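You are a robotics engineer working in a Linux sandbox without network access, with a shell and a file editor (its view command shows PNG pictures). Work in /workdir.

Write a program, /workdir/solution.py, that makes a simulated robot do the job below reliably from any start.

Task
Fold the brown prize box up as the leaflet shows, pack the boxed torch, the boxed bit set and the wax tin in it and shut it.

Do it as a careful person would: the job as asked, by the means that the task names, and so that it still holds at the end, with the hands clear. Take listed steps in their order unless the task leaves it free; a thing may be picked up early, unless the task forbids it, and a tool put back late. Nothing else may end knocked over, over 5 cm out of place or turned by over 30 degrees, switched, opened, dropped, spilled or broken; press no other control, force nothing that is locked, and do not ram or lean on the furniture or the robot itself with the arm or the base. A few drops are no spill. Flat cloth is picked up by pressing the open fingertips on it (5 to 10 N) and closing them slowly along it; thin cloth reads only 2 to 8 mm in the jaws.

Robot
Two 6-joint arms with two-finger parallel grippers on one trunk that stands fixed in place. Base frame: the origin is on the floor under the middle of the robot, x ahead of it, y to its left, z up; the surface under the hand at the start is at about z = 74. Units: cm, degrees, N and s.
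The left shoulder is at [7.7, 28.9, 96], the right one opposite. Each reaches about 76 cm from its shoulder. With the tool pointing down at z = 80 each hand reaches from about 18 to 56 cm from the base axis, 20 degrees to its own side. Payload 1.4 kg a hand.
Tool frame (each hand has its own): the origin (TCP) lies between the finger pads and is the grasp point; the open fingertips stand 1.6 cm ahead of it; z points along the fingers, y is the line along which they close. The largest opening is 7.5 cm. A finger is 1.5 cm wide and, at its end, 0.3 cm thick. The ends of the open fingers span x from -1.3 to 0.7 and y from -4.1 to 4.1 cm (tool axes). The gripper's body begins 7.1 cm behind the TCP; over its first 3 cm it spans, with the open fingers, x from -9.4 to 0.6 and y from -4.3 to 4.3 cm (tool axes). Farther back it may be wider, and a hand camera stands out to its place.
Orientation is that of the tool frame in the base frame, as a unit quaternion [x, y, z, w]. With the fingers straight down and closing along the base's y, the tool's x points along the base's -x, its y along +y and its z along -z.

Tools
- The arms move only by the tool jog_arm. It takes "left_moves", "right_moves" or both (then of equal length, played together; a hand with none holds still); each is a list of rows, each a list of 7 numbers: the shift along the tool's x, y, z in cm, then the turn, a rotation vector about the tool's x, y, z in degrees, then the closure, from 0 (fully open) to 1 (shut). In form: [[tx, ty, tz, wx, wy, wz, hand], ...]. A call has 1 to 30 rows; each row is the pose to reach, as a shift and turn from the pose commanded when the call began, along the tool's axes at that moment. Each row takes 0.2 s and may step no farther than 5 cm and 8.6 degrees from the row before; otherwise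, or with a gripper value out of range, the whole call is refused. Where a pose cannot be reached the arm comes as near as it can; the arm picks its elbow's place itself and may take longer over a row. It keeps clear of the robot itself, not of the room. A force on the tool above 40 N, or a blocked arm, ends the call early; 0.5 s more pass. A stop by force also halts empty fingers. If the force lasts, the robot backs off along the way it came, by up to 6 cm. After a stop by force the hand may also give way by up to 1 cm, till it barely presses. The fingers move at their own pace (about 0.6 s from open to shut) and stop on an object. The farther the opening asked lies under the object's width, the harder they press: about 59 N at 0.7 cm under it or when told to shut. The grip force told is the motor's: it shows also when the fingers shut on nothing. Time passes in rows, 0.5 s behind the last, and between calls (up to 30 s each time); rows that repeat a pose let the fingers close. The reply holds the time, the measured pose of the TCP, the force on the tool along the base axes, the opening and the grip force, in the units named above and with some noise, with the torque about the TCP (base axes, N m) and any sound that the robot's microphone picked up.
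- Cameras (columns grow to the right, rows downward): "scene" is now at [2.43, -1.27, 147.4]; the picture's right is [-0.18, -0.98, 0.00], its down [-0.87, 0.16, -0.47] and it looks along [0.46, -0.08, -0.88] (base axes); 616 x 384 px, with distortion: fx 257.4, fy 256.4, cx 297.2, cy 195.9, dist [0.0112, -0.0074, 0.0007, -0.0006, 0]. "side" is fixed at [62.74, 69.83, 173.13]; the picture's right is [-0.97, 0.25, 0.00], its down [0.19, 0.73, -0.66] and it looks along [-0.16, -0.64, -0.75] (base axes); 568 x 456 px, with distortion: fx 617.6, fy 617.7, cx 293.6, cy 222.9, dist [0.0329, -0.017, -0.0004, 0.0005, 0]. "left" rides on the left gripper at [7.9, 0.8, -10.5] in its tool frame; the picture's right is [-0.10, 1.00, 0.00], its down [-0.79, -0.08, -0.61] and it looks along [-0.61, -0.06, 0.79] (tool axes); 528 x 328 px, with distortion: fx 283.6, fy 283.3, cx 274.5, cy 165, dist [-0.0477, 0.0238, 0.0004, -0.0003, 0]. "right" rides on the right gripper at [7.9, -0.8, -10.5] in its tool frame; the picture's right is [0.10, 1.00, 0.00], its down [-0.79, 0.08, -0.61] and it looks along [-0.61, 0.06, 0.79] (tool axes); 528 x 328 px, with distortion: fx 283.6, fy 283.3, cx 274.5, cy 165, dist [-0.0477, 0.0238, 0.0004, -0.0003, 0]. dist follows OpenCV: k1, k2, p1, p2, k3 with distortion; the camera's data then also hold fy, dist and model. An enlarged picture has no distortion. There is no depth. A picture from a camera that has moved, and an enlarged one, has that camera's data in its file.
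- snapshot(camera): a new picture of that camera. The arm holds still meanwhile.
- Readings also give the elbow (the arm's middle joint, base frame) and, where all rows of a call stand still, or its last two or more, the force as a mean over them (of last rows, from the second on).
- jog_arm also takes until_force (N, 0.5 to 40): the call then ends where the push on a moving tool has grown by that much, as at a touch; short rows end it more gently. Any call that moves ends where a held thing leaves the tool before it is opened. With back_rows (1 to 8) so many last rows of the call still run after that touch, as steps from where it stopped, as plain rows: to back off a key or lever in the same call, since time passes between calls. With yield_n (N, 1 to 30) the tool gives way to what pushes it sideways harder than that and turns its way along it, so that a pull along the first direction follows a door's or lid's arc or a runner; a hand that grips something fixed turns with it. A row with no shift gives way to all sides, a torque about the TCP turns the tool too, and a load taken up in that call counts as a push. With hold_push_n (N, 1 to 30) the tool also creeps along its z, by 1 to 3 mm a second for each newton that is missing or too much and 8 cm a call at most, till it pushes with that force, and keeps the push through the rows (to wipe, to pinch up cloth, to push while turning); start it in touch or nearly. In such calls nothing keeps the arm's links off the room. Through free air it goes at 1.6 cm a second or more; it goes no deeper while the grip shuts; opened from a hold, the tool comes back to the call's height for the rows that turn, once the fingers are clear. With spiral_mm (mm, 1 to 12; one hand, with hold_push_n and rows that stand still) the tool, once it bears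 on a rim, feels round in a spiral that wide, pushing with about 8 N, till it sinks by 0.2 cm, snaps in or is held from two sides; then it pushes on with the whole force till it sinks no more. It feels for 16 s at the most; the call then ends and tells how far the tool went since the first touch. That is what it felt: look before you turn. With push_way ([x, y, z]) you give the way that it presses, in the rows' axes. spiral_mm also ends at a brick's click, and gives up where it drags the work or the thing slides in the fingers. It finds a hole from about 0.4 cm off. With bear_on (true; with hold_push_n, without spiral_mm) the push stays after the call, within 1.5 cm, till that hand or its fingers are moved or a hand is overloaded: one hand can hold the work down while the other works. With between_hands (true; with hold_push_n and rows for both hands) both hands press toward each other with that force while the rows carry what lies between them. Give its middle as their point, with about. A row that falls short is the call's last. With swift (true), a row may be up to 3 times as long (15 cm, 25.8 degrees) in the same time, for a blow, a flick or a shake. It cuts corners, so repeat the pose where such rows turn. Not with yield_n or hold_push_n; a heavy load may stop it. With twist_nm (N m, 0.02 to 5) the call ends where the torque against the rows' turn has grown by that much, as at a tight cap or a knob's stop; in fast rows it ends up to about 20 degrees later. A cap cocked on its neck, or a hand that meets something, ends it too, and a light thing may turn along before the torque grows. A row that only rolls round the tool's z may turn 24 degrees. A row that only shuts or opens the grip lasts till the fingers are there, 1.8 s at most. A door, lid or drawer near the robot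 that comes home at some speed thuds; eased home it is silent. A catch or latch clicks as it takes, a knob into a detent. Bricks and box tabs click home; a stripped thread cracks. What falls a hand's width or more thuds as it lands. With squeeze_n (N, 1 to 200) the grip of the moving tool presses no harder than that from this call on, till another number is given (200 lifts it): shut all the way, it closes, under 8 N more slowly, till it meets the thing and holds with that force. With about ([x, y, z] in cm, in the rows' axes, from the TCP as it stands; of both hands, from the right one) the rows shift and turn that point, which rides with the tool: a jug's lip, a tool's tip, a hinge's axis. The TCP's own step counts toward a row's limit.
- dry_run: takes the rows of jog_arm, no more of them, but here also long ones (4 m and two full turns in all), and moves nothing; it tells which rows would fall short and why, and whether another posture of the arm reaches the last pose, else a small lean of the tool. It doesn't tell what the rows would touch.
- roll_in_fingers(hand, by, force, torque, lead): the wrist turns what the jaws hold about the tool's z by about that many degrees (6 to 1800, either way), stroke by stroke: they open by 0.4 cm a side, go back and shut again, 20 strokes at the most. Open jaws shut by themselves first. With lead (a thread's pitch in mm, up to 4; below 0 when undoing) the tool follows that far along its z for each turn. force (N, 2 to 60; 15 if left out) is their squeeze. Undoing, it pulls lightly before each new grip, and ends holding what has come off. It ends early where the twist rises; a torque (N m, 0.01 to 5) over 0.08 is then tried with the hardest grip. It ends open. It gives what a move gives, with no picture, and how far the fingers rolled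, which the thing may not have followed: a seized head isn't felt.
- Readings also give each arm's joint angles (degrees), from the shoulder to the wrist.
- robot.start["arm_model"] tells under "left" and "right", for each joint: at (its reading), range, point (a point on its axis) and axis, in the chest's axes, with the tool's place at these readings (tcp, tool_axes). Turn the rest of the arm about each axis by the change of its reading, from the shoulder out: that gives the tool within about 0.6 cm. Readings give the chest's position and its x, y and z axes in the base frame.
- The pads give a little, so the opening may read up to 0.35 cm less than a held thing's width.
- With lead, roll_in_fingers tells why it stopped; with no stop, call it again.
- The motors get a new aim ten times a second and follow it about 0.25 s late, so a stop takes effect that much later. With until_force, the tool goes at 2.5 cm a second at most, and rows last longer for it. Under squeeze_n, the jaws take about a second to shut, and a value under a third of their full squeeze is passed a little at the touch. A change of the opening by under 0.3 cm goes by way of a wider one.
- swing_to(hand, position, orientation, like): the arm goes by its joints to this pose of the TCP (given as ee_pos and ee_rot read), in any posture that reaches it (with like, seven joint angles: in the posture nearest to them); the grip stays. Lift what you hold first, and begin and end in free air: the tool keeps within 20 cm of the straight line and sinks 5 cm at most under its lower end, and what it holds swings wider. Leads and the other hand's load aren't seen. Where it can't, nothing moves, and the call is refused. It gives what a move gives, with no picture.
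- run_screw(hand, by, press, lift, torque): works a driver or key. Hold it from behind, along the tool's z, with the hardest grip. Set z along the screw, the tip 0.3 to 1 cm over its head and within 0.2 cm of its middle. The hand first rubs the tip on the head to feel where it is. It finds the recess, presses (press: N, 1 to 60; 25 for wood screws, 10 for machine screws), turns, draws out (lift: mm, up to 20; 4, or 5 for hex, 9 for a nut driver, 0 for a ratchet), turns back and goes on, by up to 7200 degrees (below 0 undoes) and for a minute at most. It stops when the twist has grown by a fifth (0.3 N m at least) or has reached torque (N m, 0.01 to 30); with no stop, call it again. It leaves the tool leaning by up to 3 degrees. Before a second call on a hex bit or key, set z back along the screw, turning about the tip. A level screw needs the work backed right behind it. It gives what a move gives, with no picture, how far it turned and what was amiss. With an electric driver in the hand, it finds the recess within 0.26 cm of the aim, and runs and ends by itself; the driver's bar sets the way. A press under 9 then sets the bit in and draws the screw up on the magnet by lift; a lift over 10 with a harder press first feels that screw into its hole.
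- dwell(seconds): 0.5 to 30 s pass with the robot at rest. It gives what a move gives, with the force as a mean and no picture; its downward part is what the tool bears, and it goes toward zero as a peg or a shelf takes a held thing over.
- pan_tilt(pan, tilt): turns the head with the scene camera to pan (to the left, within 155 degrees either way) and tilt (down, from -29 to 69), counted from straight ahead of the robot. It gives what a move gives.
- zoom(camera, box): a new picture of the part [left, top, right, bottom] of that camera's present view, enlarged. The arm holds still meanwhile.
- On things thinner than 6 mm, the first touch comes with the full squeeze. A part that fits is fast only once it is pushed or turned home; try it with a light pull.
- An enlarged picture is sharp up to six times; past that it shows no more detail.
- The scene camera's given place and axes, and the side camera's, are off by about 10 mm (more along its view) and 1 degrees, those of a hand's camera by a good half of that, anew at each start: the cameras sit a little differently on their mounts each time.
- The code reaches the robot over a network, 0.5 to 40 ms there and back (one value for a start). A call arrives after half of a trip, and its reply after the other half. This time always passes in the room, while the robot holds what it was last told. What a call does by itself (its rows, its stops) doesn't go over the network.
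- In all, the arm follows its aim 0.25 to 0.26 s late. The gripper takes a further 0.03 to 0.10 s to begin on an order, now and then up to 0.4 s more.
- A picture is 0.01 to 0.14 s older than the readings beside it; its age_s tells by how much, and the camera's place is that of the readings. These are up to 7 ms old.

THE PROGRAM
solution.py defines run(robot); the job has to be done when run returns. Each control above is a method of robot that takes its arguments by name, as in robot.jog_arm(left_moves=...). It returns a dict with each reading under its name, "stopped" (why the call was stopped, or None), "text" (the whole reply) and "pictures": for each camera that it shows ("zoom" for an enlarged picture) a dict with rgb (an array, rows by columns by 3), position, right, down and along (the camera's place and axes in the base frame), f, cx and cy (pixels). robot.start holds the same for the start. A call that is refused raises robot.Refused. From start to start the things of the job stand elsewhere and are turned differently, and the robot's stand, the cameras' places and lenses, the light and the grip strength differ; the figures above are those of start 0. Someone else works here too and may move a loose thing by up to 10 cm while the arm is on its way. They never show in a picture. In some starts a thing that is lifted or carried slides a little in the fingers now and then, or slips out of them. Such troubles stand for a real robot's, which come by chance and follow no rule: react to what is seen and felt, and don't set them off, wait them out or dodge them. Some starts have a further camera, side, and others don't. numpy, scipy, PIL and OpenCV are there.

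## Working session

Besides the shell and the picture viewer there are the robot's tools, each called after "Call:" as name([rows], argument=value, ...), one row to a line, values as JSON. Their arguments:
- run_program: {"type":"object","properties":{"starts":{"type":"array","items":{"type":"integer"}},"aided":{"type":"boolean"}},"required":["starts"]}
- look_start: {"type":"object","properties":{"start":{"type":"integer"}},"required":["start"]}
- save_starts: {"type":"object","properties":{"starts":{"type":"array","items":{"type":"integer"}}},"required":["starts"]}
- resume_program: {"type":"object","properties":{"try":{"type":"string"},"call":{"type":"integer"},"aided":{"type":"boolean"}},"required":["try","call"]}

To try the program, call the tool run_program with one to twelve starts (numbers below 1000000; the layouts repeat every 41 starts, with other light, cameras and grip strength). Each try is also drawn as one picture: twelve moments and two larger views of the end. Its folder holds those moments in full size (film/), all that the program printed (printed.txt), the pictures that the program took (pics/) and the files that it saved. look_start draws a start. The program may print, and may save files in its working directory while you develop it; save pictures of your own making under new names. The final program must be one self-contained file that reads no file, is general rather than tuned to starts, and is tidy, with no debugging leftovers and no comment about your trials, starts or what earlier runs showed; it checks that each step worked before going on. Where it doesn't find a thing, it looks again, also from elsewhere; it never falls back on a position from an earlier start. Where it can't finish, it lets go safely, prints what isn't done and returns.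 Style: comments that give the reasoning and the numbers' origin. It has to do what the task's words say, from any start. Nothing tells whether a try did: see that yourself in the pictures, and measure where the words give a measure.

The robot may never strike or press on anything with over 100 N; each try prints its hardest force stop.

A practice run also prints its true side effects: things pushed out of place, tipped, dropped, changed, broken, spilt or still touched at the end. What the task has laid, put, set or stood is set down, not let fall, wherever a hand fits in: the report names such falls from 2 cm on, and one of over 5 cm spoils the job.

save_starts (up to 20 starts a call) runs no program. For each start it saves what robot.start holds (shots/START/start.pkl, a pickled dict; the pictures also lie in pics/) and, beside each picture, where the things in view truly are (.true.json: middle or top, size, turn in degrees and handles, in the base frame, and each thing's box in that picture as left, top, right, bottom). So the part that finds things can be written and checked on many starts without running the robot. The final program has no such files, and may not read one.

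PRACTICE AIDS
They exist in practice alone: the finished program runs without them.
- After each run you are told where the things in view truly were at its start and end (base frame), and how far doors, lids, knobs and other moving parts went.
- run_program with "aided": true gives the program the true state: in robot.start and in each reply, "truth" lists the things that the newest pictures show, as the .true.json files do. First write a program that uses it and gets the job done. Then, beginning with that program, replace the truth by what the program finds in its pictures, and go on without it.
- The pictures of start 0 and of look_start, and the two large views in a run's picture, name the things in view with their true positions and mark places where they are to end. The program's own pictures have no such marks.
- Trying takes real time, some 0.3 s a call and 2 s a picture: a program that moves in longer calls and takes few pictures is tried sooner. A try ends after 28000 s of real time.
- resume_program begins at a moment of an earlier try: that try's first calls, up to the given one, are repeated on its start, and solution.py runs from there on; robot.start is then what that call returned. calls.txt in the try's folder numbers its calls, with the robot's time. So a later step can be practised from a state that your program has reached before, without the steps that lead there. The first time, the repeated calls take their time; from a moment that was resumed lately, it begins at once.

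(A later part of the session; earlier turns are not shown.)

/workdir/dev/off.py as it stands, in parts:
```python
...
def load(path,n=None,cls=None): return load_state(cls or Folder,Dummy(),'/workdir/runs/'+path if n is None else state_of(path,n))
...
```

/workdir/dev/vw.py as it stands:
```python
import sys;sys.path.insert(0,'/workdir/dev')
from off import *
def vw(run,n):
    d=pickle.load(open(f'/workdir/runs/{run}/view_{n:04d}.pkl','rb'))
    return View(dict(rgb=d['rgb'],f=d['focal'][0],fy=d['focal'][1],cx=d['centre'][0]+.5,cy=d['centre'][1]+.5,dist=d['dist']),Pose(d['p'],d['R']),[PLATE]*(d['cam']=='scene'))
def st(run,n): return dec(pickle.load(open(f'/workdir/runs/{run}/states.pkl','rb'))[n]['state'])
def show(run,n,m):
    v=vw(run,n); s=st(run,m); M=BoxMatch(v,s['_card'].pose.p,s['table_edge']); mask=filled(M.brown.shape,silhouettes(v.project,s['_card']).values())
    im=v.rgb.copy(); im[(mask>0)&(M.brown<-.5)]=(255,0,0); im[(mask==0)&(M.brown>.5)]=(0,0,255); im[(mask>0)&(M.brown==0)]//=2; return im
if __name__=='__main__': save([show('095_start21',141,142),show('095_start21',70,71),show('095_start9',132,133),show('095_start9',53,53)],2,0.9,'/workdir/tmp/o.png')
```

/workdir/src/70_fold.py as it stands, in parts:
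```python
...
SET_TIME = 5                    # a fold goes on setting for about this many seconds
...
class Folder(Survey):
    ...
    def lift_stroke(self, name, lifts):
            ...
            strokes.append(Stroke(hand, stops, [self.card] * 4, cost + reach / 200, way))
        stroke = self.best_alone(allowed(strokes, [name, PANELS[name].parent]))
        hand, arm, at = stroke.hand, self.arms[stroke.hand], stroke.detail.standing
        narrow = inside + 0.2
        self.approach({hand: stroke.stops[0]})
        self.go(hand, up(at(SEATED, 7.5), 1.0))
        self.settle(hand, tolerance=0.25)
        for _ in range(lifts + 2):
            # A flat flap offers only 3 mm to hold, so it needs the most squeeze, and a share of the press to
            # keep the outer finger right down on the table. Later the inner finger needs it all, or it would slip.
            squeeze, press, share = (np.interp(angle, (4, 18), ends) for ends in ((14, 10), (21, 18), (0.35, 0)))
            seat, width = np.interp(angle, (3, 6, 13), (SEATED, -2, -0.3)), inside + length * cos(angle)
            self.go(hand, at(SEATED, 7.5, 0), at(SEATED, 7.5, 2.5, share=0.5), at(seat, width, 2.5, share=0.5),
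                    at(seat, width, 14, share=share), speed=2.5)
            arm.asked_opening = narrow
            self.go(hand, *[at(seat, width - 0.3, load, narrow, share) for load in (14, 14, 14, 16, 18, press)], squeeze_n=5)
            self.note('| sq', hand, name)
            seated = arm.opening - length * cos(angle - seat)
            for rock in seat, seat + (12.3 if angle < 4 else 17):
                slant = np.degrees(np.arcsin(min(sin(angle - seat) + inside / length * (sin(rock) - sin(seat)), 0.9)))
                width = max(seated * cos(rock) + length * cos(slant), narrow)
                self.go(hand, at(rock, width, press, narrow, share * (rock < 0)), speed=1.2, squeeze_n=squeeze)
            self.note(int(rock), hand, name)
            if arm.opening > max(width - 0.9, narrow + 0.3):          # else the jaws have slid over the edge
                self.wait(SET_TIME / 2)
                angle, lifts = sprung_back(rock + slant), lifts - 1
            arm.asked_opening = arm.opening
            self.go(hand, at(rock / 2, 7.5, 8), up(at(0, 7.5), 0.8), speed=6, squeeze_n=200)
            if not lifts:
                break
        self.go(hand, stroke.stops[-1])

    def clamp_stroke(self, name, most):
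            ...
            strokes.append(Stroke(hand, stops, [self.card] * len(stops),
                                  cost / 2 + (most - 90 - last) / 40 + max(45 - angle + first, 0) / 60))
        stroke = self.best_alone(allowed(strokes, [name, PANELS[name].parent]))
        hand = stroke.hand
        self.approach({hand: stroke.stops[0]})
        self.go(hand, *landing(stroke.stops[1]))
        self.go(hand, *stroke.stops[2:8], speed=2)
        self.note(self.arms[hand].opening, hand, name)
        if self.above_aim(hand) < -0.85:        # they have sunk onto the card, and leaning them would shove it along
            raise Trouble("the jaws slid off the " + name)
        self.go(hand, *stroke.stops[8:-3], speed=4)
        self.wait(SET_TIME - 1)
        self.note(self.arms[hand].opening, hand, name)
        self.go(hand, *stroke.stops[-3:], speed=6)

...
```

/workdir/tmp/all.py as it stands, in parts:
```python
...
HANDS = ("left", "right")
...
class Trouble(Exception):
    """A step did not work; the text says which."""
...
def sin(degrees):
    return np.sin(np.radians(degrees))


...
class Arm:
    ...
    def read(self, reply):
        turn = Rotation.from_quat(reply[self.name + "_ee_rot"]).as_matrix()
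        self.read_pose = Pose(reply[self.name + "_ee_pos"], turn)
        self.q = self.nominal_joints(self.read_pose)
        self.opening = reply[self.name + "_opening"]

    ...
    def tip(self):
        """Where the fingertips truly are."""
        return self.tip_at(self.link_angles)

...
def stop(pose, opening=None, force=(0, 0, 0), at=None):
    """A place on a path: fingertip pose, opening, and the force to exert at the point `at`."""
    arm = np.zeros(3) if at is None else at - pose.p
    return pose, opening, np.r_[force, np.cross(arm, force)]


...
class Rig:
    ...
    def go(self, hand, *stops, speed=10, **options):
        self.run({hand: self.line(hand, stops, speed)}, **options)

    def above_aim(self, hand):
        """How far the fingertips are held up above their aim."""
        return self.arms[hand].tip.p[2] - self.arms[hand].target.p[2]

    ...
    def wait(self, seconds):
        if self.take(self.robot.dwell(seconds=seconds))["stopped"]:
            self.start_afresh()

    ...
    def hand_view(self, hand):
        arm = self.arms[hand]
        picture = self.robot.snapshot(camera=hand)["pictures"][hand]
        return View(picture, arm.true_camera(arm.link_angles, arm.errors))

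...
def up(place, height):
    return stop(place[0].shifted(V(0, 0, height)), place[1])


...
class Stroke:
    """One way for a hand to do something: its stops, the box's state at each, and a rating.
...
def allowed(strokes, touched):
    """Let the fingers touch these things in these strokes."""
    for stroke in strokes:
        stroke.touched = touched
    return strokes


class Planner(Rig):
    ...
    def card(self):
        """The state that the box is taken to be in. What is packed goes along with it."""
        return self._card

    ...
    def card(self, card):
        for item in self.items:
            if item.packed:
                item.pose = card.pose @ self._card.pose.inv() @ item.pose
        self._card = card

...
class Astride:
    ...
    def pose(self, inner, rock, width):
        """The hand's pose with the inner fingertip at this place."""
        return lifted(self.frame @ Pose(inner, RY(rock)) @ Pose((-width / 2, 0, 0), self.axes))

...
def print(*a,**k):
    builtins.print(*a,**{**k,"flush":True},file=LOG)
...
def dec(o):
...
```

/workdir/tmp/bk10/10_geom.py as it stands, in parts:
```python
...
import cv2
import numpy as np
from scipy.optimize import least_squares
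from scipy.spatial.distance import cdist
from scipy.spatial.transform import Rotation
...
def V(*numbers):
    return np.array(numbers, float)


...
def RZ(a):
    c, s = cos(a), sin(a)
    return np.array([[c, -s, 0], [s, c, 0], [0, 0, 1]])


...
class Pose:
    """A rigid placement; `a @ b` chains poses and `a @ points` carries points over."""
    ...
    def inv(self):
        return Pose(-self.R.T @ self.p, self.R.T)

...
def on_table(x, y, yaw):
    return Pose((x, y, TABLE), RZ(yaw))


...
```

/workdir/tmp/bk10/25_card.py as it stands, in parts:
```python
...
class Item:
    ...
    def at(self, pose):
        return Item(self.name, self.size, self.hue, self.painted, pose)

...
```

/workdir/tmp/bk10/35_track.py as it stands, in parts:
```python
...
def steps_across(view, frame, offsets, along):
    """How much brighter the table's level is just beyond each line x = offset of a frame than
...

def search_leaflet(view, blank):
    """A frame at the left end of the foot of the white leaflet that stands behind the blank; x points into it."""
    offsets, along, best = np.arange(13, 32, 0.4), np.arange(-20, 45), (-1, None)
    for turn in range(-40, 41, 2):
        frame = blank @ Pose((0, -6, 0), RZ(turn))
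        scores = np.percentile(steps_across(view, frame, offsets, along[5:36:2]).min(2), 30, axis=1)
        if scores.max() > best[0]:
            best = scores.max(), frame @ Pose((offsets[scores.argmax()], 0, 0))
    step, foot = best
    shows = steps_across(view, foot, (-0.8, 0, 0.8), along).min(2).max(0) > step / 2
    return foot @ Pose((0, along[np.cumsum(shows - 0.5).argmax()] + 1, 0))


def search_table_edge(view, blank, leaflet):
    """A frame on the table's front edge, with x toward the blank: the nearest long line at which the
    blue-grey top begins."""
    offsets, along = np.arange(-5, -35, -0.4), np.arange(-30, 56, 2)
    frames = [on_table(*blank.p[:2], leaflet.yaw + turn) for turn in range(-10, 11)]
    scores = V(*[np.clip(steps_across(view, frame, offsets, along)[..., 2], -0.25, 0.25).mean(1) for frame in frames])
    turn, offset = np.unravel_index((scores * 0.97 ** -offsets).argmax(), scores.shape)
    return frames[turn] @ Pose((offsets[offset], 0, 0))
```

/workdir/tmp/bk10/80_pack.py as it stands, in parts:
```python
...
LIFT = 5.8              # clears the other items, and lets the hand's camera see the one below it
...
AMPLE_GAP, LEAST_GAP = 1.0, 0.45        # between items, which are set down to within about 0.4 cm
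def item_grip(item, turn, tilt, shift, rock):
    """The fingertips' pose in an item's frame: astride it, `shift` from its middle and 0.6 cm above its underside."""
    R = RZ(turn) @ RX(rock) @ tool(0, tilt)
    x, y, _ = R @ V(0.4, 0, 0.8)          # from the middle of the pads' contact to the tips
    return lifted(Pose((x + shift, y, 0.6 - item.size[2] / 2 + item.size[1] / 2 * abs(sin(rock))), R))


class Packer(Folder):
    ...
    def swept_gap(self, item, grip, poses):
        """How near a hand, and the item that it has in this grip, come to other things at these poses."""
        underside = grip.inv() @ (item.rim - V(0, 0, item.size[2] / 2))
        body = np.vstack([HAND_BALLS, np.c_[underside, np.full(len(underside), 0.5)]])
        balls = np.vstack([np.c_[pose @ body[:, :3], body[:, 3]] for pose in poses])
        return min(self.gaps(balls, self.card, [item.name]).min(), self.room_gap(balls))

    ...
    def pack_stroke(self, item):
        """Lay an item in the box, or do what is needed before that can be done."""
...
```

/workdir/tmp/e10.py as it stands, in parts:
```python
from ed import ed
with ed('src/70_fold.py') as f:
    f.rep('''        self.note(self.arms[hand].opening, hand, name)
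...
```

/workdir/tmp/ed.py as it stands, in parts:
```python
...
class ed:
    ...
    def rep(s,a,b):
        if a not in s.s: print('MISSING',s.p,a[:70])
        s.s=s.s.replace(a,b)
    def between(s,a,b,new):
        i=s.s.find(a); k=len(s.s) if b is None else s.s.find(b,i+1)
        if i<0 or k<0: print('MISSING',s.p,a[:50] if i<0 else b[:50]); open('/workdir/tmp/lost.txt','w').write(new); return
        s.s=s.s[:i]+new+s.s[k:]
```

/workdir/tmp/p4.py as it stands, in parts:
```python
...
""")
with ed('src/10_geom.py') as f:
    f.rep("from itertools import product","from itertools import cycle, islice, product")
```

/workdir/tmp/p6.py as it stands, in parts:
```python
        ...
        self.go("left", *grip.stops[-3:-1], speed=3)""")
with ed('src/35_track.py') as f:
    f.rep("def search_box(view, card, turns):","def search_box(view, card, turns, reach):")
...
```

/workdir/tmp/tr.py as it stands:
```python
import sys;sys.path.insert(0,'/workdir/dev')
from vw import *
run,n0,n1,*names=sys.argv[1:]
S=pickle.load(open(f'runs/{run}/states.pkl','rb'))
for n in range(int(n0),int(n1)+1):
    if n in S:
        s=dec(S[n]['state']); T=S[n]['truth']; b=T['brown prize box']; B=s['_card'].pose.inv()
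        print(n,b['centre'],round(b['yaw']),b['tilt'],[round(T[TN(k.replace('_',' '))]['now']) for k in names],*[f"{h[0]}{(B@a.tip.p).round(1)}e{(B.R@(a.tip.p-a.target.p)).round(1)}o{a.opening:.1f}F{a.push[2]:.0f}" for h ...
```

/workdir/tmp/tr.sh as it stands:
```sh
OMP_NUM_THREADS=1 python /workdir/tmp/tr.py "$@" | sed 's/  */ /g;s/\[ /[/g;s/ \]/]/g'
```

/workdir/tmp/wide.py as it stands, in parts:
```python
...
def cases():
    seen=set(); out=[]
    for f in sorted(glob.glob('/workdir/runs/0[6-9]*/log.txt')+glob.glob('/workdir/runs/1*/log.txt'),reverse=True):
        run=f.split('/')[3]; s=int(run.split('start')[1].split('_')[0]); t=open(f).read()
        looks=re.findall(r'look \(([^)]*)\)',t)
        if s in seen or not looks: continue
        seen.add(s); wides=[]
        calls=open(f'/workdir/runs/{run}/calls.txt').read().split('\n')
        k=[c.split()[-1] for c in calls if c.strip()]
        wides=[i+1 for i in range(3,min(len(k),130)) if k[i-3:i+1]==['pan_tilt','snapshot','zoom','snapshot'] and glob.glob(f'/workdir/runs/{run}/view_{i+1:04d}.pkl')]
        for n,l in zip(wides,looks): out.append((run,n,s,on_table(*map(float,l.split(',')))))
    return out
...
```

```bash
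cd /workdir && cat > tmp/e11.py <<'E'
from ed import ed
with ed('src/35_track.py') as f:
    f.between('def search_leaflet',None,'''def search_leaflet(view, blank):
    """A frame at the left end of the foot of the white leaflet that stands behind the blank; x points into it.
    It is found by a stretch of 24 cm, the nearer the better, since another leaflet stands farther along."""
    offsets, along, best = np.arange(12, 38, 0.4), np.arange(-30, 48, 2), (-1, None)
    for turn in range(-44, 45, 2):
        frame = blank @ Pose((0, -6, 0), RZ(turn))
        stretches = sliding_window_view(steps_across(view, frame, offsets, along).min(2), 13, axis=1)
        scores = np.percentile(stretches, 20, axis=2) * 0.98 ** abs(along[6:-6])
        if scores.max() > best[0]:
            offset, start = np.unravel_index(scores.argmax(), scores.shape)
            best = scores.max(), frame @ Pose((offsets[offset], along[start + 6], 0))
    foot, along = best[1], np.arange(-10, 32)
    steps = steps_across(view, foot, (-0.8, 0, 0.8), along).min(2).max(0)
    return foot @ Pose((0, along[np.cumsum((steps > np.median(steps[:20]) / 2) - 0.5).argmax()] + 1, 0))


def search_table_edge(view, blank, leaflet):
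    """A frame on the table's front edge, with x toward the blank: the nearest long line at which the
    blue-grey top begins. The edge of the arms' plate looks alike, so lines that run with the leaflet count more."""
    offsets, along, turns = np.arange(-5, -35, -0.4), np.arange(-30, 56, 2), np.arange(-45, 46)
    frames = [on_table(*blank.p[:2], leaflet.yaw + turn) for turn in turns]
    scores = V(*[np.clip(steps_across(view, frame, offsets, along)[..., 2], -0.25, 0.25).mean(1) for frame in frames])
    scores *= np.outer(np.where(abs(turns) < 12, 1, 0.6), 0.97 ** -offsets)
    turn, offset = np.unravel_index(scores.argmax(), scores.shape)
    return frames[turn] @ Pose((offsets[offset], 0, 0))
''')
with ed('src/10_geom.py') as f:
    f.rep('import numpy as np\n','import numpy as np\nfrom numpy.lib.stride_tricks import sliding_window_view\n')
E
PYTHONPATH=tmp python tmp/e11.py; head -30 src/10_geom.py; bash build.sh dev/x.py; cat dev/off.py | head -12; cat > tmp/wide3.py <<'E'
import sys;sys.path.insert(0,'/workdir/dev')
from vw import *
C=pickle.load(open('/workdir/tmp/wide.pkl','rb'))
for run,n,s,x,y,yaw in sorted(C,key=lambda c:c[2]%41):
    blank=on_table(x,y,yaw); view=vw(run,n); l=search_leaflet(view,blank); e=search_table_edge(view,blank,l); L=e.inv()@l
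    builtins.print('L%d %d:%.0f,%.0f|%.0f,%.0f,%.0f'%(s%41,s,e.yaw,e.p[0],*L.p[:2],L.yaw),end='  ')
E
time OMP_NUM_THREADS=1 python tmp/wide3.py; cat src/80_pack.py
```

```text
"""Fold the prize box, pack the torch, the bit set and the wax tin in it, and shut it.

The flat blank has a known outline, so it serves as the target on which the head camera and both arms
are calibrated. From then on the program goes round a loop. It takes the hands away and fits a jointed
model of the box to a picture. It picks the first step on the leaflet that this state still lacks: sides,
front ears, front wall and its tabs, back ears, wings and flap, back wall, packing, shutting. It chooses,
among many ways of holding the hands, one that has room, and makes the stroke. So every step is checked
by eye before the next begins, and one that failed is tried again in another way.

Units are cm, degrees, N and s. Sizes of things were measured on pictures, and the card's stiffness by
pressing on it. Margins of a few millimetres allow for what the calibration leaves.
"""
import re
from collections import Counter
from contextlib import suppress
from itertools import compress, cycle, islice, product

import cv2
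import numpy as np
from numpy.lib.stride_tricks import sliding_window_view
from scipy.optimize import least_squares
from scipy.spatial.distance import cdist
from scipy.spatial.transform import Rotation

TABLE = 74.0                    # height of the table top, from the robot's description
HANDS = ("left", "right")


def other(hand):
    return HANDS[hand == "left"]
import sys,runpy,pickle,glob,json
src=''.join(open(f).read() for f in sorted(glob.glob('/workdir/src/*.py')))+open('/workdir/dev/harness.py').read()
exec(compile(src,'/workdir/tmp/all.py','exec')); open('/workdir/tmp/all.py','w').write(src)
class Dummy:
    def __init__(s): s._r=s; s.truth={}
def load(path,n=None,cls=None): return load_state(cls or Folder,Dummy(),'/workdir/runs/'+path if n is None else state_of(path,n))
def trace(run,calls,hand):
    S=pickle.load(open(glob.glob(f'/workdir/runs/{run:03d}_*/states.pkl')[0],'rb'))
    for n in calls:
        if n not in S: continue
        j=load_state(Folder,Dummy(),S[n]); a=j.arms[hand]; B=j.card.pose.inv(); t=B@a.tip; g=B@a.target
        c=true_card(S[n]['truth'].values()); d=B@j.fix@c.pose
L2 43:1,19|33,16,1  L3 44:-1,28|34,12,-3  L4 45:-0,26|39,27,-6  L5 46:0,32|34,34,1  L6 47:-2,26|35,24,3  L7 48:-1,26|35,20,3  L8 49:-2,27|36,29,3  L9 91:-45,18|36,19,-6  L9 91:-45,33|35,-1,-5  L9 9:-45,18|35,19,-6  L9 9:-45,31|35,2,-4  L9 50:-45,16|35,19,-6  L9 50:-45,31|35,-1,-5  L11 11:-0,27|37,26,-8  L12 53:-0,27|37,23,-0  L13 54:-1,33|32,25,1  L14 55:-1,24|35,21,1  L16 57:-1,22|36,21,-7  L17 17:1,26|33,15,-2  L18 59:-1,28|35,19,-2  L19 60:-2,23|32,25,5  L20 61:0,34|36,23,-7  L21 103:-46,19|32,23,3  L21 103:-47,31|34,8,2  L21 62:-43,20|32,24,1  L21 62:-46,31|33,9,4  L21 21:-41,18|32,23,-1  L21 21:-45,29|33,8,1  L22 63:0,30|38,23,-2  L23 64:-0,21|34,17,-4  L24 65:-0,29|38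,25,-2  L24 65:-1,28|38,11,-1  L25 66:1,23|36,33,0  L26 67:-0,20|31,18,2  L27 68:-0,22|36,24,-0  L28 69:-1,37|31,23,8  L29 111:0,33|38,17,-4  L29 70:0,34|37,17,-4  L29 29:-1,32|38,17,-4  

# ------------------------------------------------------------------ packing

# Places on the floor to try for the middle of an item.
ZONE_GRID = np.array([(x, y, 1.0) for x in np.linspace(-5.6, 5.6, 17) for y in np.linspace(-5, 3.6, 14)])
LIFT = 5.8              # clears the other items, and lets the hand's camera see the one below it
CARRY = 7.3             # the walls are 4.4 cm high, and an item may hang 1.5 cm lower than it is meant to
AMPLE_GAP, LEAST_GAP = 1.0, 0.45        # between items, which are set down to within about 0.4 cm


def item_grip(item, turn, tilt, shift, rock):
    """The fingertips' pose in an item's frame: astride it, `shift` from its middle and 0.6 cm above its underside."""
    R = RZ(turn) @ RX(rock) @ tool(0, tilt)
    x, y, _ = R @ V(0.4, 0, 0.8)          # from the middle of the pads' contact to the tips
    return lifted(Pose((x + shift, y, 0.6 - item.size[2] / 2 + item.size[1] / 2 * abs(sin(rock))), R))


class Packer(Folder):
    """Lays the items side by side on the box's floor."""

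    fallen = None           # an item that has just slipped out of the fingers; it is set down anew

    def places_for(self, item, gap):
        """Poses on the box's floor that leave room for the items still outside."""
        others = [thing for thing in self.items if thing is not item]
        inside = [thing.at(self.card.pose.inv() @ thing.pose) for thing in others if thing.packed]
        waiting = [min(thing.radius, thing.size[0] / 2) + 0.2 for thing in others if not thing.packed]
        free = np.min([zone_gap(ZONE_GRID)] + [thing.distance(ZONE_GRID) - gap for thing in inside], 0)
        places = []
        for spot, yaw in product(ZONE_GRID[free > item.size[1] / 2], range(0, 360, 15)):
            laid = item.at(Pose((*spot[:2], CARD + item.size[2] / 2), RZ(yaw)))
            if zone_gap(laid.pose @ item.rim).min() < 0 or any(
                    min(thing.distance(laid.pose @ item.rim).min(), laid.distance(thing.pose @ thing.rim).min()) < gap
                    for thing in inside):
                continue
            spots = [ZONE_GRID[np.minimum(free, laid.distance(ZONE_GRID) - gap) > radius] for radius in waiting]
            if all(map(len, spots)) and (len(spots) < 2 or cdist(*spots).max() > sum(waiting)):
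                places.append(self.card.pose @ laid.pose)
        return places

    def free_places(self, item, hand, reach):
        """Poses on the table within this reach of an arm's foot that leave room for the fingers round an item."""
        foot, places = self.arms[hand].foot, []
        for radius, bearing, yaw in product(np.arange(reach, 30, -2), range(-60, 61, 2), range(0, 360, 20)):
            place = on_table(*(foot + radius * RZ(bearing)[:, 0])[:2], yaw).shifted(V(0, 0, item.size[2] / 2))
            rim = place @ item.rim
            balls = np.c_[rim, np.zeros(len(rim))]
            room = min(self.room_gap(balls), self.inside_edge(rim).min(), -(self.leaflet.inv() @ rim)[:, 0].max())
            if room > 2.5 and self.gaps(balls, self.card, [item.name]).min() > 2.5:
                places.append(place)
        return places

    def swept_gap(self, item, grip, poses):
        """How near a hand, and the item that it has in this grip, come to other things at these poses."""
        underside = grip.inv() @ (item.rim - V(0, 0, item.size[2] / 2))
        body = np.vstack([HAND_BALLS, np.c_[underside, np.full(len(underside), 0.5)]])
        balls = np.vstack([np.c_[pose @ body[:, :3], body[:, 3]] for pose in poses])
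        return min(self.gaps(balls, self.card, [item.name]).min(), self.room_gap(balls))

    def carry_stroke(self, item, places):
        """The best way to take an item across its width and set it down at one of these poses."""
        wide, spare, picks = item.size[1] + 2.2, 0.4 * (item.size[0] - item.size[1]), []
        for hand, turn, tilt, shift, rock in product(HANDS, range(0, 360, 30 if item.round else 180),
                                                     (0, -15, 15, -30, 30, 37, 44), {0, -spare, spare}, (0, -12, 12, -24, 24)):
            if item.size[1] * abs(sin(rock)) > item.size[2] - 0.9:      # the higher finger would miss its side
                continue
            down = stop(item.pose @ item_grip(item, turn, tilt, shift, rock), wide)
            picks.append(Stroke(hand, [up(down, LIFT), down], [self.card] * 2,
                                abs(tilt) / 100 + abs(shift) / 20 + abs(rock) / 40, (turn, tilt, shift)))
        for pick in allowed(picks, [item.name]):
            self.rate(pick)
        picks = sorted((pick for pick in picks if pick.joints), key=lambda pick: -pick.score)
        chance, strokes = np.random.default_rng(0), []
        for pick in islice(cycle(picks[:24]), 1200 if places else 0):
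            place, rock, bend = (ways[chance.integers(len(ways))] for ways in (places, (0, 0, -10, 10), (1, 1, 0, -1)))
            grip = item_grip(item, *pick.detail, 0)         # the jaws square the item up as they shut
            first, last = item.pose @ grip, stop(place @ item_grip(item, *pick.detail, rock), item.size[1] + 0.8)
            height = CARRY + pick.stops[1][0].p[2] - first.p[2]
            # The hand turns the way round that its roll joint allows.
            change = np.subtract(*map(self.arms[pick.hand].joints_for, (last[0], first)))
            turn = change[0] - change[5] + wrap(place.yaw - item.pose.yaw - change[0] + change[5])
            # The way bends toward the robot first, to clear the leaflet's end, or sideways first, to clear the lid.
            way = [Pose(first.p + V(0, 0, height) + share * (1 + bend * (1 - share) * V(1, -1, 0)) * (last[0].p - first.p),
                        RZ(share * turn) @ first.R) for share in np.linspace(0, 1, 13)]
            gap = self.swept_gap(item, grip, way)
            if gap > 0.5 or gap > self.swept_gap(item, grip, way[:1]) - 0.3:
                stops = [*pick.stops, *[stop(pose, item.size[1]) for pose in way[3:-1:3]], up(last, height), last]
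                strokes.append(Stroke(pick.hand, stops, [self.card] * 7,
                                      pick.cost + abs(rock) / 40 + (1 - bend) / 40 + max(1.5 - gap, 0) / 4))
        return self.best_alone(allowed(strokes, [item.name, "floor"]))

    def pack_stroke(self, item):
        """Lay an item in the box, or do what is needed before that can be done."""
        for gap in AMPLE_GAP, LEAST_GAP:
            with suppress(NoRoom):
                return self.carry(item, places := self.places_for(item, gap))
        if places:              # the slanting grip that reaches far out doesn't fit into the box
            reach, hand = min((np.linalg.norm((item.pose.p - arm.foot)[:2]), hand) for hand, arm in self.arms.items())
            return self.carry(item, self.free_places(item, hand, min(reach - 6, 50)))
        for thing in self.items[::-1]:
            if thing.packed and (places := self.places_for(thing, AMPLE_GAP)):          # it has slipped into the way
                return self.carry(thing, places)
        raise Trouble("there is no room in the box for the " + item.name)

    def carry(self, item, places):
        """Take a last look at an item from just above it, grip it and set it down at one of these poses."""
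        stroke = self.carry_stroke(item, places)
        hand, arm = stroke.hand, self.arms[stroke.hand]
        above, down, *way, over, last = stroke.stops
        self.approach({hand: above})
        seen = search_item(self.hand_view(hand), item, self.card, item.pose.p)
        if self.wary and not (seen and item.distance(seen @ item.rim).max() < 1.2):
            item.pose, item.in_doubt = seen or item.pose, not seen
            raise Moved("the %s has been moved" % item.name)
        item.in_doubt = True
        down = down[0].shifted(np.clip((seen or item.pose).p - item.pose.p, -0.8, 0.8))
        self.go(hand, down, down, speed=8)
        self.go(hand, *[stop(down, 0)] * 4, squeeze_n=30)
        self.note_grip(item, seen, arm)
        if arm.opening < 1.5:
            raise Trouble("the fingers missed the " + item.name)
        poses = [place[0] for place in (above, *way, over)]
        try:
            self.go(hand, *poses, speed=14, carrying=True)
            self.peek(cam=hand)
            self.go(hand, last[0].shifted(V(0, 0, -0.2)), speed=6)
            if self.above_aim(hand) > 1.6:          # the lowest item is 2 cm high
                raise Trouble("the %s met something on its way down" % item.name)
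        except Trouble:
            if arm.opening > 1.5:           # it is still held, so it is put back rather than let fall
                self.go(hand, *poses[np.argmin([arm.target.gap(pose)[0] for pose in poses])::-1], down)
            else:
                self.fallen = item
            raise
        arm.asked_opening = arm.opening
        last = stop(last[0], max(last[1], arm.opening + 0.8))
        self.go(hand, last, last, last, over, squeeze_n=200)
real	0m19.701s
user	0m19.580s
sys	0m0.084s
```

```bash
cd /workdir && cat > tmp/e12.py <<'E'
from ed import ed
with ed('src/80_pack.py') as f:
    f.rep('''            place, rock, bend = (ways[chance.integers(len(ways))] for ways in (places, (0, 0, -10, 10), (1, 1, 0, -1)))
''','''            place, rock, (bend, arch) = (ways[chance.integers(len(ways))] for ways in (places, (0, 0, -10, 10), CARRY_WAYS))
''')
    f.between('''            # The way bends toward the robot first''','''            gap = self.swept_gap(item, grip, way)''','''            span = last[0].p - first.p
            bow = bend * span * V(1, -1, 0) + V(0, 0, 4 * arch)
            way = [Pose(first.p + V(0, 0, height) + share * (span + (1 - share) * bow), RZ(share * turn) @ first.R)
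                   for share in np.linspace(0, 1, 13)]
''')
    f.rep("(1 - bend) / 40 + max(1.5 - gap, 0) / 4))","(1 - bend) / 40 + arch / 60 + max(1.5 - gap, 0) / 4))")
    f.rep('''AMPLE_GAP, LEAST''','''# The way may bend toward the robot first (1), to clear the leaflet's end, or sideways first (-1), to clear
# the lid; or else it arches over the lid by so many cm.
CARRY_WAYS = (1, 0), (1, 0), (0, 0), (-1, 0), (0, 16)
AMPLE_GAP, LEAST''')
    f.s=f.s.replace('''        for gap in # The way may bend toward the robot first (1), to clear the leaflet's end, or sideways first (-1), to clear
# the lid; or else it arches over the lid by so many cm.
CARRY_WAYS = (1, 0), (1, 0), (0, 0), (-1, 0), (0, 16)
AMPLE_GAP''','''        for gap in AMPLE_GAP''')
E
PYTHONPATH=tmp python tmp/e12.py; grep -n 'CARRY_WAYS\|AMPLE_GAP' src/80_pack.py; cat > tmp/a9.py <<'E'
import sys;sys.path.insert(0,'/workdir/dev')
from vw import *
import time
class J(Logged,Job):
    def dry_run(s,rows): return []
    def noted(s,x): s.got=x
for run,n,k in ('098_start65',541,1),('098_start65',541,2),('098_start65',553,1),('098_start65',566,1),('098_start65',579,1),('098_start65',528,0):
    j=object.__new__(J); j.__dict__.update(st(run,n)); j.rehearsing=True; t=time.time()
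    try: j.pack_stroke(j.items[k])
    except Ready: builtins.print(run,n,k,'%.2f'%j.got[0],j.got[1].hand,[np.round(j.card.pose.inv()@p[0].p).astype(int).tolist() for p in j.got[1].stops[1:]],round(time.time()-t))
    except Trouble as e: print('NOROOM')
E
OMP_NUM_THREADS=1 timeout 400 python tmp/a9.py; for r in 098_start45 098_start54 097_start43; do bash tmp/lg.sh $r 'pack' full | grep -A2 TROUBLE | cut -c1-300; done; bash tmp/lg.sh 098_start54 'pack' full | tail -7| cut -c1-300; bash tmp/tr.sh 098_start65 543 548 lid | cut -c1-150
```

```text
11:CARRY_WAYS = (1, 0), (1, 0), (0, 0), (-1, 0), (0, 16)
12:AMPLE_GAP, LEAST_GAP = 1.0, 0.45        # between items, which are set down to within about 0.4 cm
79:            place, rock, (bend, arch) = (ways[chance.integers(len(ways))] for ways in (places, (0, 0, -10, 10), CARRY_WAYS))
99:        for gap in AMPLE_GAP, LEAST_GAP:
106:            if thing.packed and (places := self.places_for(thing, AMPLE_GAP)):          # it has slipped into the way
098_start65 541 1 0.67 right [[13, -46, 1], [16, -26, 8], [15, -12, 8], [10, -3, 8], [2, 1, 8], [2, 1, 1]] 2
098_start65 541 2 0.56 right [[8, -54, 1], [7, -40, 20], [6, -26, 24], [4, -12, 20], [3, 2, 8], [3, 2, 1]] 2
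098_start65 553 1 0.01 right [[17, -48, 1], [7, -47, 8], [0, -47, 8], [-5, -47, 8], [-6, -49, 8], [-6, -49, 1]] 9
098_start65 566 1 0.56 right [[-5, -49, 1], [-3, -36, 20], [-1, -23, 24], [1, -11, 20], [3, 2, 8], [3, 2, 1]] 2
098_start65 579 1 0.51 right [[-7, -39, 1], [-6, -29, 20], [-5, -18, 24], [-4, -8, 20], [-3, 2, 8], [-3, 2, 1]] 2
098_start65 528 0 0.70 left [[31, 11, 1], [19, 12, 8], [10, 9, 8], [4, 4, 8], [1, -5, 8], [1, -5, 1]] 2
#506 pack wax tin <0.85 l[6 30]z[-2 -1]> grip 0.0 [0.1 0.1] TROUBLE Trouble the fingers missed the wax tin
[513] l[7.7 28.5 2. ]e[2. -1.5 1.3]o0.0 (35.4,-6.2,10.5) bw=45 l=16 lf=81 fW=78
=> [518 1046s] (34.7,-5.3,10.2) T (34.8,-5.2,11.4) bw=45 l=16 lf=81 fW=78 [0.9 2.3] [-3.8 -3.2] [9.2 28.1]
#454 pack boxed torch <0.87 l[17 22]z[0 0]> grip 3.16 [0.1 -0. ] {461l held}TROUBLE Trouble a move was stopped (stopped in row 10 (left hand): the held thing left the tool; the commanded pose is now the measured 
[464] l[5.9 19.3 8. ]e[0.1 0.1 0. ]o0.0 (39.9,-5.5,12.9) l=4 lf=81
=> [469 969s] (40.7,-7.3,11.5) T (40.8,-7.3,12.1) l=4 lf=81 [15. 19.1] [9.3 26.5] [6.6 18.2]
#477 pack boxed torch <1.00 l[23 23]z[0 0]> grip 3.16 [-0.1 -0.3] {484l held}TROUBLE Trouble a move was stopped (stopped in row 9 (left hand): the held thing left the tool; the commanded pose is now the measured o
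[487] l[14.1 22.2 7.9]e[0. 0.1 0. ]o0.0 (33.2,-6.6,6.8) bw=52 l=6 lf=82 nbe=90 fbe=87
fit7 
=> [469 969s] (40.7,-7.3,11.5) T (40.8,-7.3,12.1) l=4 lf=81 [15. 19.1] [9.3 26.5] [6.6 18.2]
#469 pack boxed torch <0.95 l[15 19]z[0 0]> grip 2.56 [-0.5 -0.1] [477] l[0.2 2.2 8. ]e[-0.1 -0.2 -0.2]o2.6 (39.9,-5.5,12.9) l=4 lf=81
=> [482 992s] (40.7,-7.3,11.4) T (40.8,-7.3,11.8) l=4 lf=81 [0.6 2.3] [9.3 26.5] [6.5 18.3]
#482 pack boxed bit set <0.95 l[9 28]z[0 0]> grip 4.15 [-0.1 0. ] [490] l[-5.1 -2. 8. ]e[-0.2 -0. -0.2]o4.2 (39.9,-5.5,12.9) l=4 lf=81
=> [495 1014s] (40.7,-7.3,11.4) T (40.8,-7.3,11.8) l=4 lf=81 [0.5 2.2] [-3.9 -2.4] [6.5 18.3]
#495 pack wax tin <0.85 l[6 18]z[-1 2]> grip 4.54 [-0.1 -0.1] [503] l[2.5 -4. 8.1]e[-0.2 0.2 -0.2]o4.5 (39.9,-5.5,12.9) l=4 lf=81
=> [508 1036s] (40.7,-7.3,11.5) T (40.8,-7.3,11.8) l=4 lf=81 [0.6 2.2] [-3.8 -2.4] [3.1 -4.3]
543 [34.8, -3.1, 74.1] -169 0 [5] r[13.3 -45.4 6.9]e[-0.2 0.2 0.3]o6.4F0
544 [34.8, -3.1, 74.1] -169 0 [5] r[13.3 -45.4 6.9]e[-0.2 0.2 0.3]o6.4F0
545 [34.8, -3.1, 74.1] -169 0 [5] r[13.3 -45.4 6.9]e[-0.2 0.2 0.3]o6.4F0
546 [34.8, -3.1, 74.1] -169 0 [5] r[13.5 -45.8 1.8]e[0.1 -0.1 1.1]o6.4F0
547 [34.8, -3.1, 74.1] -169 0 [5] r[14.2 -46. 1.8]e[0.9 -0.4 1.1]o0.0F0
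548 [34.8, -3.1, 74.1] -169 0 [5] r[14.2 -46. 1.8]e[0.9 -0.4 1.1]o0.0F0
```

```bash
cd /workdir && grep -o '#[0-9]* lift far side' runs/098_start45/log.txt runs/098_start57/log.txt runs/098_start60/log.txt; bash tmp/tr.sh 098_start45 131 151 far_side | cut -c1-120; echo; bash tmp/tr.sh 098_start57 136 150 far_side | cut -c1-120; echo;  bash tmp/tr.sh 098_start57 84 97 near_side | cut -c1-120
```

```text
runs/098_start45/log.txt:#128 lift far side
runs/098_start57/log.txt:#127 lift far side
runs/098_start60/log.txt:#121 lift far side
131 [40.7, -9.8, 74.1] 177 0 [1] r[9.6 0.1 5.8]e[0.2 0.1 0.1]o7.5F0
132 [40.7, -9.8, 74.1] 177 0 [1] r[9.4 0. 0.7]e[0. 0.1 -0.1]o7.5F0
133 [40.7, -9.8, 74.1] 177 0 [1] r[9.3 0.3 -0.2]e[0.1 0.3 0.]o7.1F-14
134 [40.7, -9.8, 74.1] 177 0 [1] r[9.1 0.3 -0.4]e[0.1 0.3 -0.2]o6.9F-21
135 [40.7, -9.8, 74.1] 177 0 [1] r[9.1 0.3 -0.4]e[0.1 0.3 -0.2]o6.8F-21
136 [40.7, -9.8, 74.1] 177 0 [21] r[8.8 0.2 0.2]e[-0.2 0.2 -0.3]o6.6F-21
137 [40.7, -9.8, 74.1] 177 0 [21] r[8.8 0.2 0.2]e[-0.2 0.2 -0.3]o6.6F-21
138 [40.7, -9.8, 74.1] 177 0 [6] r[9.2 -0.2 0.6]e[-0.2 -0.2 -0.2]o7.5F0
139 [40.7, -9.8, 74.1] 177 0 [6] r[9.3 0.1 -0.1]e[0.2 0.1 0.1]o7.0F-14
140 [40.6, -9.8, 74.1] 177 0 [6] r[9.1 0.2 -0.3]e[0.1 0.2 -0.1]o6.5F-21
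141 [40.6, -9.8, 74.1] 177 0 [6] r[9.1 0.1 -0.3]e[0.2 0.1 -0.2]o6.5F-21
142 [40.4, -9.8, 74.1] 177 0 [30] r[8.8 0.1 0.5]e[0.1 0.1 -0.2]o5.5F-21
143 [39.6, -9.8, 74.1] 178 0 [23] r[9.1 0.2 0.4]e[0.4 0.2 -0.4]o3.8F-21
144 [38.7, -9.8, 74.1] 179 0 [12] r[9.3 -0.1 0.6]e[-0.1 -0.1 -0.2]o7.5F0
145 [38.7, -9.8, 74.1] 179 0 [12] r[9.3 0.3 -0.1]e[0.2 0.3 0.]o6.9F-14
146 [38.9, -9.8, 74.1] 179 0 [12] r[8.4 0.2 -0.2]e[-0.6 0.2 -0.1]o4.6F-19
147 [38.9, -9.8, 74.1] 179 0 [13] r[8.3 0.3 -0.1]e[0.3 0.3 -0.1]o4.6F-19
148 [38.8, -9.8, 74.1] 179 0 [32] r[7.8 0.1 0.4]e[0.1 0.1 -0.2]o4.2F-19
149 [38.8, -9.8, 74.1] 179 0 [32] r[7.8 0.1 0.4]e[0.1 0.1 -0.2]o4.2F-19
150 [38.6, -9.8, 74.2] 179 0 [13] r[9.3 -0.2 0.6]e[-0.1 -0.1 -0.1]o7.5F0
151 [38.6, -9.8, 74.2] 179 0 [13] r[9.3 0.2 6.3]e[-0.1 0.2 -0.2]o7.5F0

136 [38.9, -10.5, 74.1] 179 0 [20] r[8.7 0. 0.2]e[-0.2 0. -0.3]o6.6F-21
137 [38.8, -10.5, 74.1] 179 0 [5] r[9.4 -0.1 0.8]e[0. -0.1 0.]o7.5F0
138 [38.8, -10.5, 74.1] 179 0 [5] r[9.2 0.1 -0.2]e[0.1 0.1 0.]o7.0F-14
139 [38.8, -10.5, 74.1] 179 0 [6] r[8.9 0. -0.4]e[-0.1 0. -0.2]o6.6F-21
140 [38.8, -10.5, 74.1] 179 0 [6] r[9. 0.1 -0.3]e[0.1 0.1 -0.1]o6.6F-21
141 [38.8, -10.5, 74.1] 179 0 [34] r[8.6 -0.1 0.6]e[-0.1 -0.1 -0.2]o5.9F-21
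142 [37.9, -10.5, 74.1] -180 0 [24] r[9.1 0.2 0.4]e[0.4 0.2 -0.4]o3.8F-21
143 [37.0, -10.5, 74.1] -179 0 [12] r[9.3 -0.2 0.5]e[-0.1 -0.2 -0.3]o7.5F0
144 [37.0, -10.5, 74.1] -179 0 [12] r[9.3 0.2 -0.]e[0.2 0.2 0.]o6.9F-14
145 [37.2, -10.5, 74.1] -180 0 [12] r[8.4 0.1 -0.2]e[-0.6 0.1 -0.1]o4.8F-19
146 [37.1, -10.5, 74.1] -179 0 [14] r[8.4 0.2 -0.1]e[0.4 0.2 -0.1]o4.4F-19
147 [37.1, -10.5, 74.1] -179 0 [33] r[7.8 -0. 0.4]e[0. -0. -0.2]o4.3F-19
148 [37.0, -10.5, 74.1] -179 0 [33] r[7.8 -0. 0.4]e[0. -0. -0.2]o4.3F-19
149 [36.9, -10.5, 74.1] -179 0 [14] r[9.1 -0.2 0.5]e[-0.2 -0.2 -0.2]o7.5F0
150 [36.9, -10.5, 74.1] -179 0 [14] r[9.3 -0.1 6.4]e[-0. -0.1 -0.1]o7.5F0

84 [38.8, -10.7, 74.1] 179 0 [5] r[-9.7 -0.4 0.5]e[-0.3 -0.4 -0.3]o7.5F0
85 [38.8, -10.7, 74.1] 180 0 [5] r[-9.7 -0.3 0.]e[-0.5 -0.3 0.2]o7.0F-14
86 [38.7, -10.7, 74.1] 180 0 [5] r[-9.5 -0.2 -0.1]e[-0.5 -0.2 0.1]o6.5F-21
87 [38.7, -10.7, 74.1] 180 0 [5] r[-9.5 -0.2 -0.1]e[-0.6 -0.2 0.1]o6.5F-21
88 [38.8, -10.7, 74.1] 180 0 [34] r[-9. -0.2 0.8]e[-0.3 -0.2 0.1]o6.2F-21
89 [38.8, -10.7, 74.1] 180 0 [34] r[-9. -0.2 0.8]e[-0.3 -0.2 0.1]o6.2F-21
90 [38.7, -10.7, 74.1] 180 0 [14] r[-9.6 -0.1 0.6]e[-0.2 -0.1 -0.1]o7.5F0
91 [38.6, -10.7, 74.1] 180 0 [14] r[-9.5 0. 0.1]e[-0.4 0. 0.2]o6.8F-14
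92 [38.6, -10.6, 74.1] 180 0 [14] r[-9.5 0. 0.1]e[-0.5 0. 0.1]o6.7F-19
93 [38.6, -10.6, 74.1] 180 0 [14] r[-9.5 0. 0.1]e[-0.5 -0. 0.1]o6.7F-19
94 [38.7, -10.6, 74.1] 180 0 [41] r[-9.2 0. 0.9]e[-0.6 0. 0.1]o5.6F-19
95 [38.7, -10.6, 74.1] 180 0 [41] r[-9.2 0. 0.9]e[-0.6 0. 0.]o5.6F-19
96 [38.9, -10.7, 74.1] 179 0 [18] r[-9.5 -0.2 0.7]e[-0.1 -0.2 -0.1]o7.5F0
97 [38.9, -10.7, 74.1] 179 0 [18] r[-9.4 -0.1 6.3]e[-0. -0.1 -0.1]o7.5F0
```

```bash
cd /workdir && cat > tmp/e13.py <<'E'
from ed import ed
old=open('/workdir/tmp/bk10/70_fold.py').read()
a,b='''            # A flat flap offers only 3 mm''','''            if arm.opening > max(width - 0.9'''
with ed('src/70_fold.py') as f:
    f.between(a,b,old[old.index(a):old.index(b)])
    f.rep('''                self.wait(SET_TIME / 2)
''','''                # While the fold sets, the jaws may close only a little more, or they would creep shut and shift the box.
                arm.asked_opening = max(arm.opening - 0.45, narrow + 0.35) if arm.opening > narrow + 0.7 else narrow
                self.go(hand, *[at(rock, width, press, arm.asked_opening)] * 10)
''')
    f.rep('''        if self.above_aim(hand) < -0.85:        # they have sunk onto the card, and leaning them would shove it along
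            raise Trouble("the jaws slid off the " + name)''','''        if self.above_aim(hand) < -0.85 or self.arms[hand].opening < 0.08:
            raise Trouble("the jaws slid off the " + name)          # leaning them now would shove the box along''')
with ed('src/80_pack.py') as f:
    f.between('''        wide, spare, picks = item.size[1] + 2.2''','''        for pick in allowed(picks''','''        spare, picks = 0.4 * (item.size[0] - item.size[1]), []
        for hand, turn, tilt, shift, rock, play in product(
                HANDS, range(0, 360, 30 if item.round else 180), (0, -15, 15, -30, 30, 37, 44), {0, -spare, spare},
                (0, -12, 12, -24, 24), (2.9, 2.2)):
            if item.size[1] * abs(sin(rock)) > item.size[2] - 0.9:      # the higher finger would miss its side
                continue
            down = stop(item.pose @ item_grip(item, turn, tilt, shift, rock), item.size[1] + play)
            cost = abs(tilt) / 100 + abs(shift) / 20 + abs(rock) / 40 + (2.9 - play) / 4
            picks.append(Stroke(hand, [up(down, LIFT), down], [self.card] * 2, cost, (turn, tilt, shift)))
''')
    f.rep('cycle(picks[:24]), 1200','cycle(picks[:40]), 1600')
    f.rep('''        self.go(hand, down, down, speed=8)
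''','''        self.go(hand, down, down, speed=8)
        if self.above_aim(hand) > 0.8:          # shutting the jaws now would flick it away
            raise Trouble("a finger landed on the " + item.name)
''')
E
PYTHONPATH=tmp python tmp/e13.py; grep -n 'ITEMS' -A4 src/25_card.py | head -12; bash tmp/tr.sh 098_start45 506 513 lid | cut -c1-150; cat > tmp/a10.py <<'E'
import sys;sys.path.insert(0,'/workdir/dev')
from vw import *
out=[]
for f in sorted(glob.glob('runs/09[678]*/log.txt')):
    run=f.split('/')[1]; t=re.sub(' +',' ',open(f).read())
    S=pickle.load(open(f'runs/{run}/states.pkl','rb')); k=[c.split()[-1] for c in open(f'runs/{run}/calls.txt').read().split('\n') if c.strip()]
    for m in re.finditer(r'#(\d+) pack ([a-z ]+) <\S+ (.)[^\n]*grip (\S+)',t):
        n=int(m[1]); hand={'l':'left','r':'right'}[m[3]]
        for c in range(n+1,n+10):
            if k[c-1]=='snapshot' and c+1 in S:
                for cc in (c+1,c+2):
                    j=object.__new__(Job); j.__dict__.update(dec(S[cc]['state']))
                    if j.arms[hand].opening>5 and j.arms[hand].tip.p[2]<78: out.append('%.1f%s'%(j.above_aim(hand),'X' if float(m[4])<1 else '')); break
                break
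builtins.print(' '.join(sorted(out)))
E
OMP_NUM_THREADS=1 timeout 400 python tmp/a10.py
```

```text
127:ITEMS = [Item("boxed torch", (9.8, 3.2, 2.6), 220, 2.6), Item("boxed bit set", (6.6, 4.2, 2.0), 352, 2.0),
128-         Item("wax tin", (4.7, 4.7, 2.0), 122, 0.8)]
506 [35.5, -6.2, 74.1] -169 0 [16]
508 [35.5, -6.2, 74.1] -169 0 [16] l[5.7 29.9 6.6]e[0.1 -0. 0.1]o6.8F0
509 [35.5, -6.2, 74.1] -169 0 [16] l[5.7 29.9 6.6]e[0.1 -0. 0.1]o6.8F0
510 [35.5, -6.2, 74.1] -169 0 [16] l[5.7 29.9 6.6]e[0.1 -0. 0.1]o6.8F0
511 [35.5, -6.2, 74.1] -169 0 [16] l[6.5 29.6 1.9]e[0.7 -0.4 1.2]o6.8F0
512 [35.5, -6.2, 74.1] -169 0 [16] l[7.7 28.5 2.]e[2. -1.5 1.3]o0.0F0
513 [35.5, -6.2, 74.1] -169 0 [16] l[7.7 28.5 2.]e[2. -1.5 1.3]o0.0F0
-0.0 -0.0 -0.0 -0.0 -0.0 -0.0 -0.0 -0.0 -0.0 -0.1 -0.1 -0.1 -0.1 -0.1 -0.1 -0.1 -0.1 -0.1 -0.1 -0.1 -0.1 -0.1 -0.1 -0.1 -0.1 -0.1 -0.1 -0.1 -0.1 -0.2 -0.2 -0.2 -0.2 -0.2 -0.2 0.0 0.0 0.0 0.0 0.0 0.0 0.0 0.0 0.0 0.0 0.0 0.0 0.0 0.0 0.0 0.0 0.0 0.0 0.0 0.0 0.0 0.0 0.1 0.1 0.1 0.1 0.1 0.1 0.1 0.1 0.1 0.1 0.1 0.1 0.1 0.1 0.1 0.1 0.1 0.1 0.1 0.1 0.1 0.1 0.1 0.1 0.1 0.1 0.2 1.1X 1.2X
```

```bash
cd /workdir && sed -i 's/if self.above_aim(hand) > 0.8:          # shutting/if self.above_aim(hand) > 0.6:          # shutting/' src/80_pack.py && bash tmp/lg.sh 098_start45 'pack b' full | tail -1 | cut -c1-200; cat build.sh; bash build.sh && awk 'length>125 {print FILENAME": "FNR": "$0}' src/*.py; grep -n 'note\|peek\|print(' solution.py; python -m pyflakes solution.py 2>&1 | head; (OMP_NUM_THREADS=1 ALL=1 timeout 400 python dev/mock1.py 24 | tail -3 | cut -c1-400 & OMP_NUM_THREADS=1 ALL=1 timeout 400 python dev/mock1.py 21 | tail -3 | cut -c1-400; wait)
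```

```text
=> [506 1029s] (34.7,-5.3,10.2) fW=80 T (34.7,-5.2,10.6) bw=45 l=16 lf=81 fW=78 [0.9 2.3] [-3.8 -3.2] [5.8 30. ]
#!/bin/bash
# usage: build.sh [dev script]   (no argument: final program)
cd /workdir
if [ -z "$1" ]; then cat src/*.py | grep -vE '^\s*self\.(note[a-z_]*|peek)\(' > solution.py; else cat src/*.py dev/harness.py $1 > solution.py; fi
src/35_track.py: 134:     walls = filled(coloured.shape, [body for name, body in silhouettes(view.project, card).items() if card.angles[name] > 30])
src/65_survey.py: 100:             if min(self.room_gap(balls), cart_gap(arm, q, FULL_OPENING) + 4, (balls[:, 2] - balls[:, 3]).min() - TABLE) > 5.5:
src/65_survey.py: 153:             pose = self.find_box(guesses, range(-60, 61, 4), 22)        # farther off, a wooden board would pass for the shut box
src/70_fold.py: 32: FRONT_ROLL = [(0, 0, -40, 0, 0.5, 0), (70, 66, -42, 1.5, 1.8, -1.5), (78, 75, -44, 1, 1.5, -2.5), (92, 62, -44, 0.01, 3, -1.5),
src/70_fold.py: 142:     strokes = roll_strokes(card.bent(dict(zip(FRONT_CHAIN, (50, 0, 75)))), FRONT_CHAIN, FRONT_ROLL_AGAIN, overlaps[3:], places)
src/70_fold.py: 191:             self.go(hand, *[at(SEATED, width - 0.3, load, narrow, share) for load in (14, 14, 14, 16, 18, press)], squeeze_n=5)
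src/70_fold.py: 252:         for hand, along, facing, ((lean, wide), first), last in product(HANDS, (0, -2, 2), (-90, 90), seats, range(-30, 31, 15)):
src/70_fold.py: 255:                 way = Astride(crease, along, facing, np.interp(angle, (9, 11, 35, 70), (0 if low else first, first, first, last)))
src/70_fold.py: 320:                 sweep = [stop(card.frame[name] @ upright @ Pose(R=tool(facing, np.interp(turn, (0, end), (first, last)))), 0.45)
src/70_fold.py: 381:             if leading := [stroke for stroke in strokes if stroke.score > -np.inf and (stroke.stops[-2][0].gap(pinch[0]) < V(1, 85)).all()]:
src/70_fold.py: 596:                 holds.append(holding_down(hand, cards, [card.pose @ tips for card in cards], FULL_OPENING, V(0, 0, -11), cost))
src/90_job.py: 123:             return "raise the back wall", {"back wall": 48, "lid": 7, "near back ear": 86, "far back ear": 86}, self.back_stroke
2428:            print("Not sure: the front wall stands, but its tabs were not heard to click.")
2432:        print("Not done, the box is not folded, packed and shut: %s." % trouble)
python3.13: No module named pyflakes
24 e28 cal cal (41,-18,0)l9 liNSr8 beNSr4 (38,-16,-4)l9 liFSr8 beFSr6 beNFEr6 beFFEl3 crIWl3 (38,-12,-4)l9 roFWl8l8 (36,-10,12)l10 beNBEr5 beFBEr4 liNWr8 beNWr7 liFWr8 beFWr7 liLFr8 beLFr5 liLr9 raBWr5 paBTl7/68 paBBSl10/36 paWTr8/120 shLr6r8l6r8 T801 cpu48
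21 e18 cal fer8/14set@58,-17 fer10 cal(36.5,-22.0,-32.0) cal liNSr8 beNSr7 (34,-18,-12)l9 liFSr8 (35,-16,-16)l10 beFSr7 beNFEl2 beFFE!the_hands_ha (36,-13,-8)l10 beFFEl3 (35,-18,-24)l9 crIWl3 (38,-13,-16)l9 roFWl7l8 beNBEl5 beFBEr4 liNWr8 beNWr7 liFWr8 beFWr8 (38,-13,-12)l10 liLFr8 beLFr4 liLr9 (40,-10,0)l10 raBWr3 paBT!no_hand_can_ paBT!no_hand_can_ (40,-10,16)r10 paBTr0/68 paBBSr6/128 paWTr8/312
```

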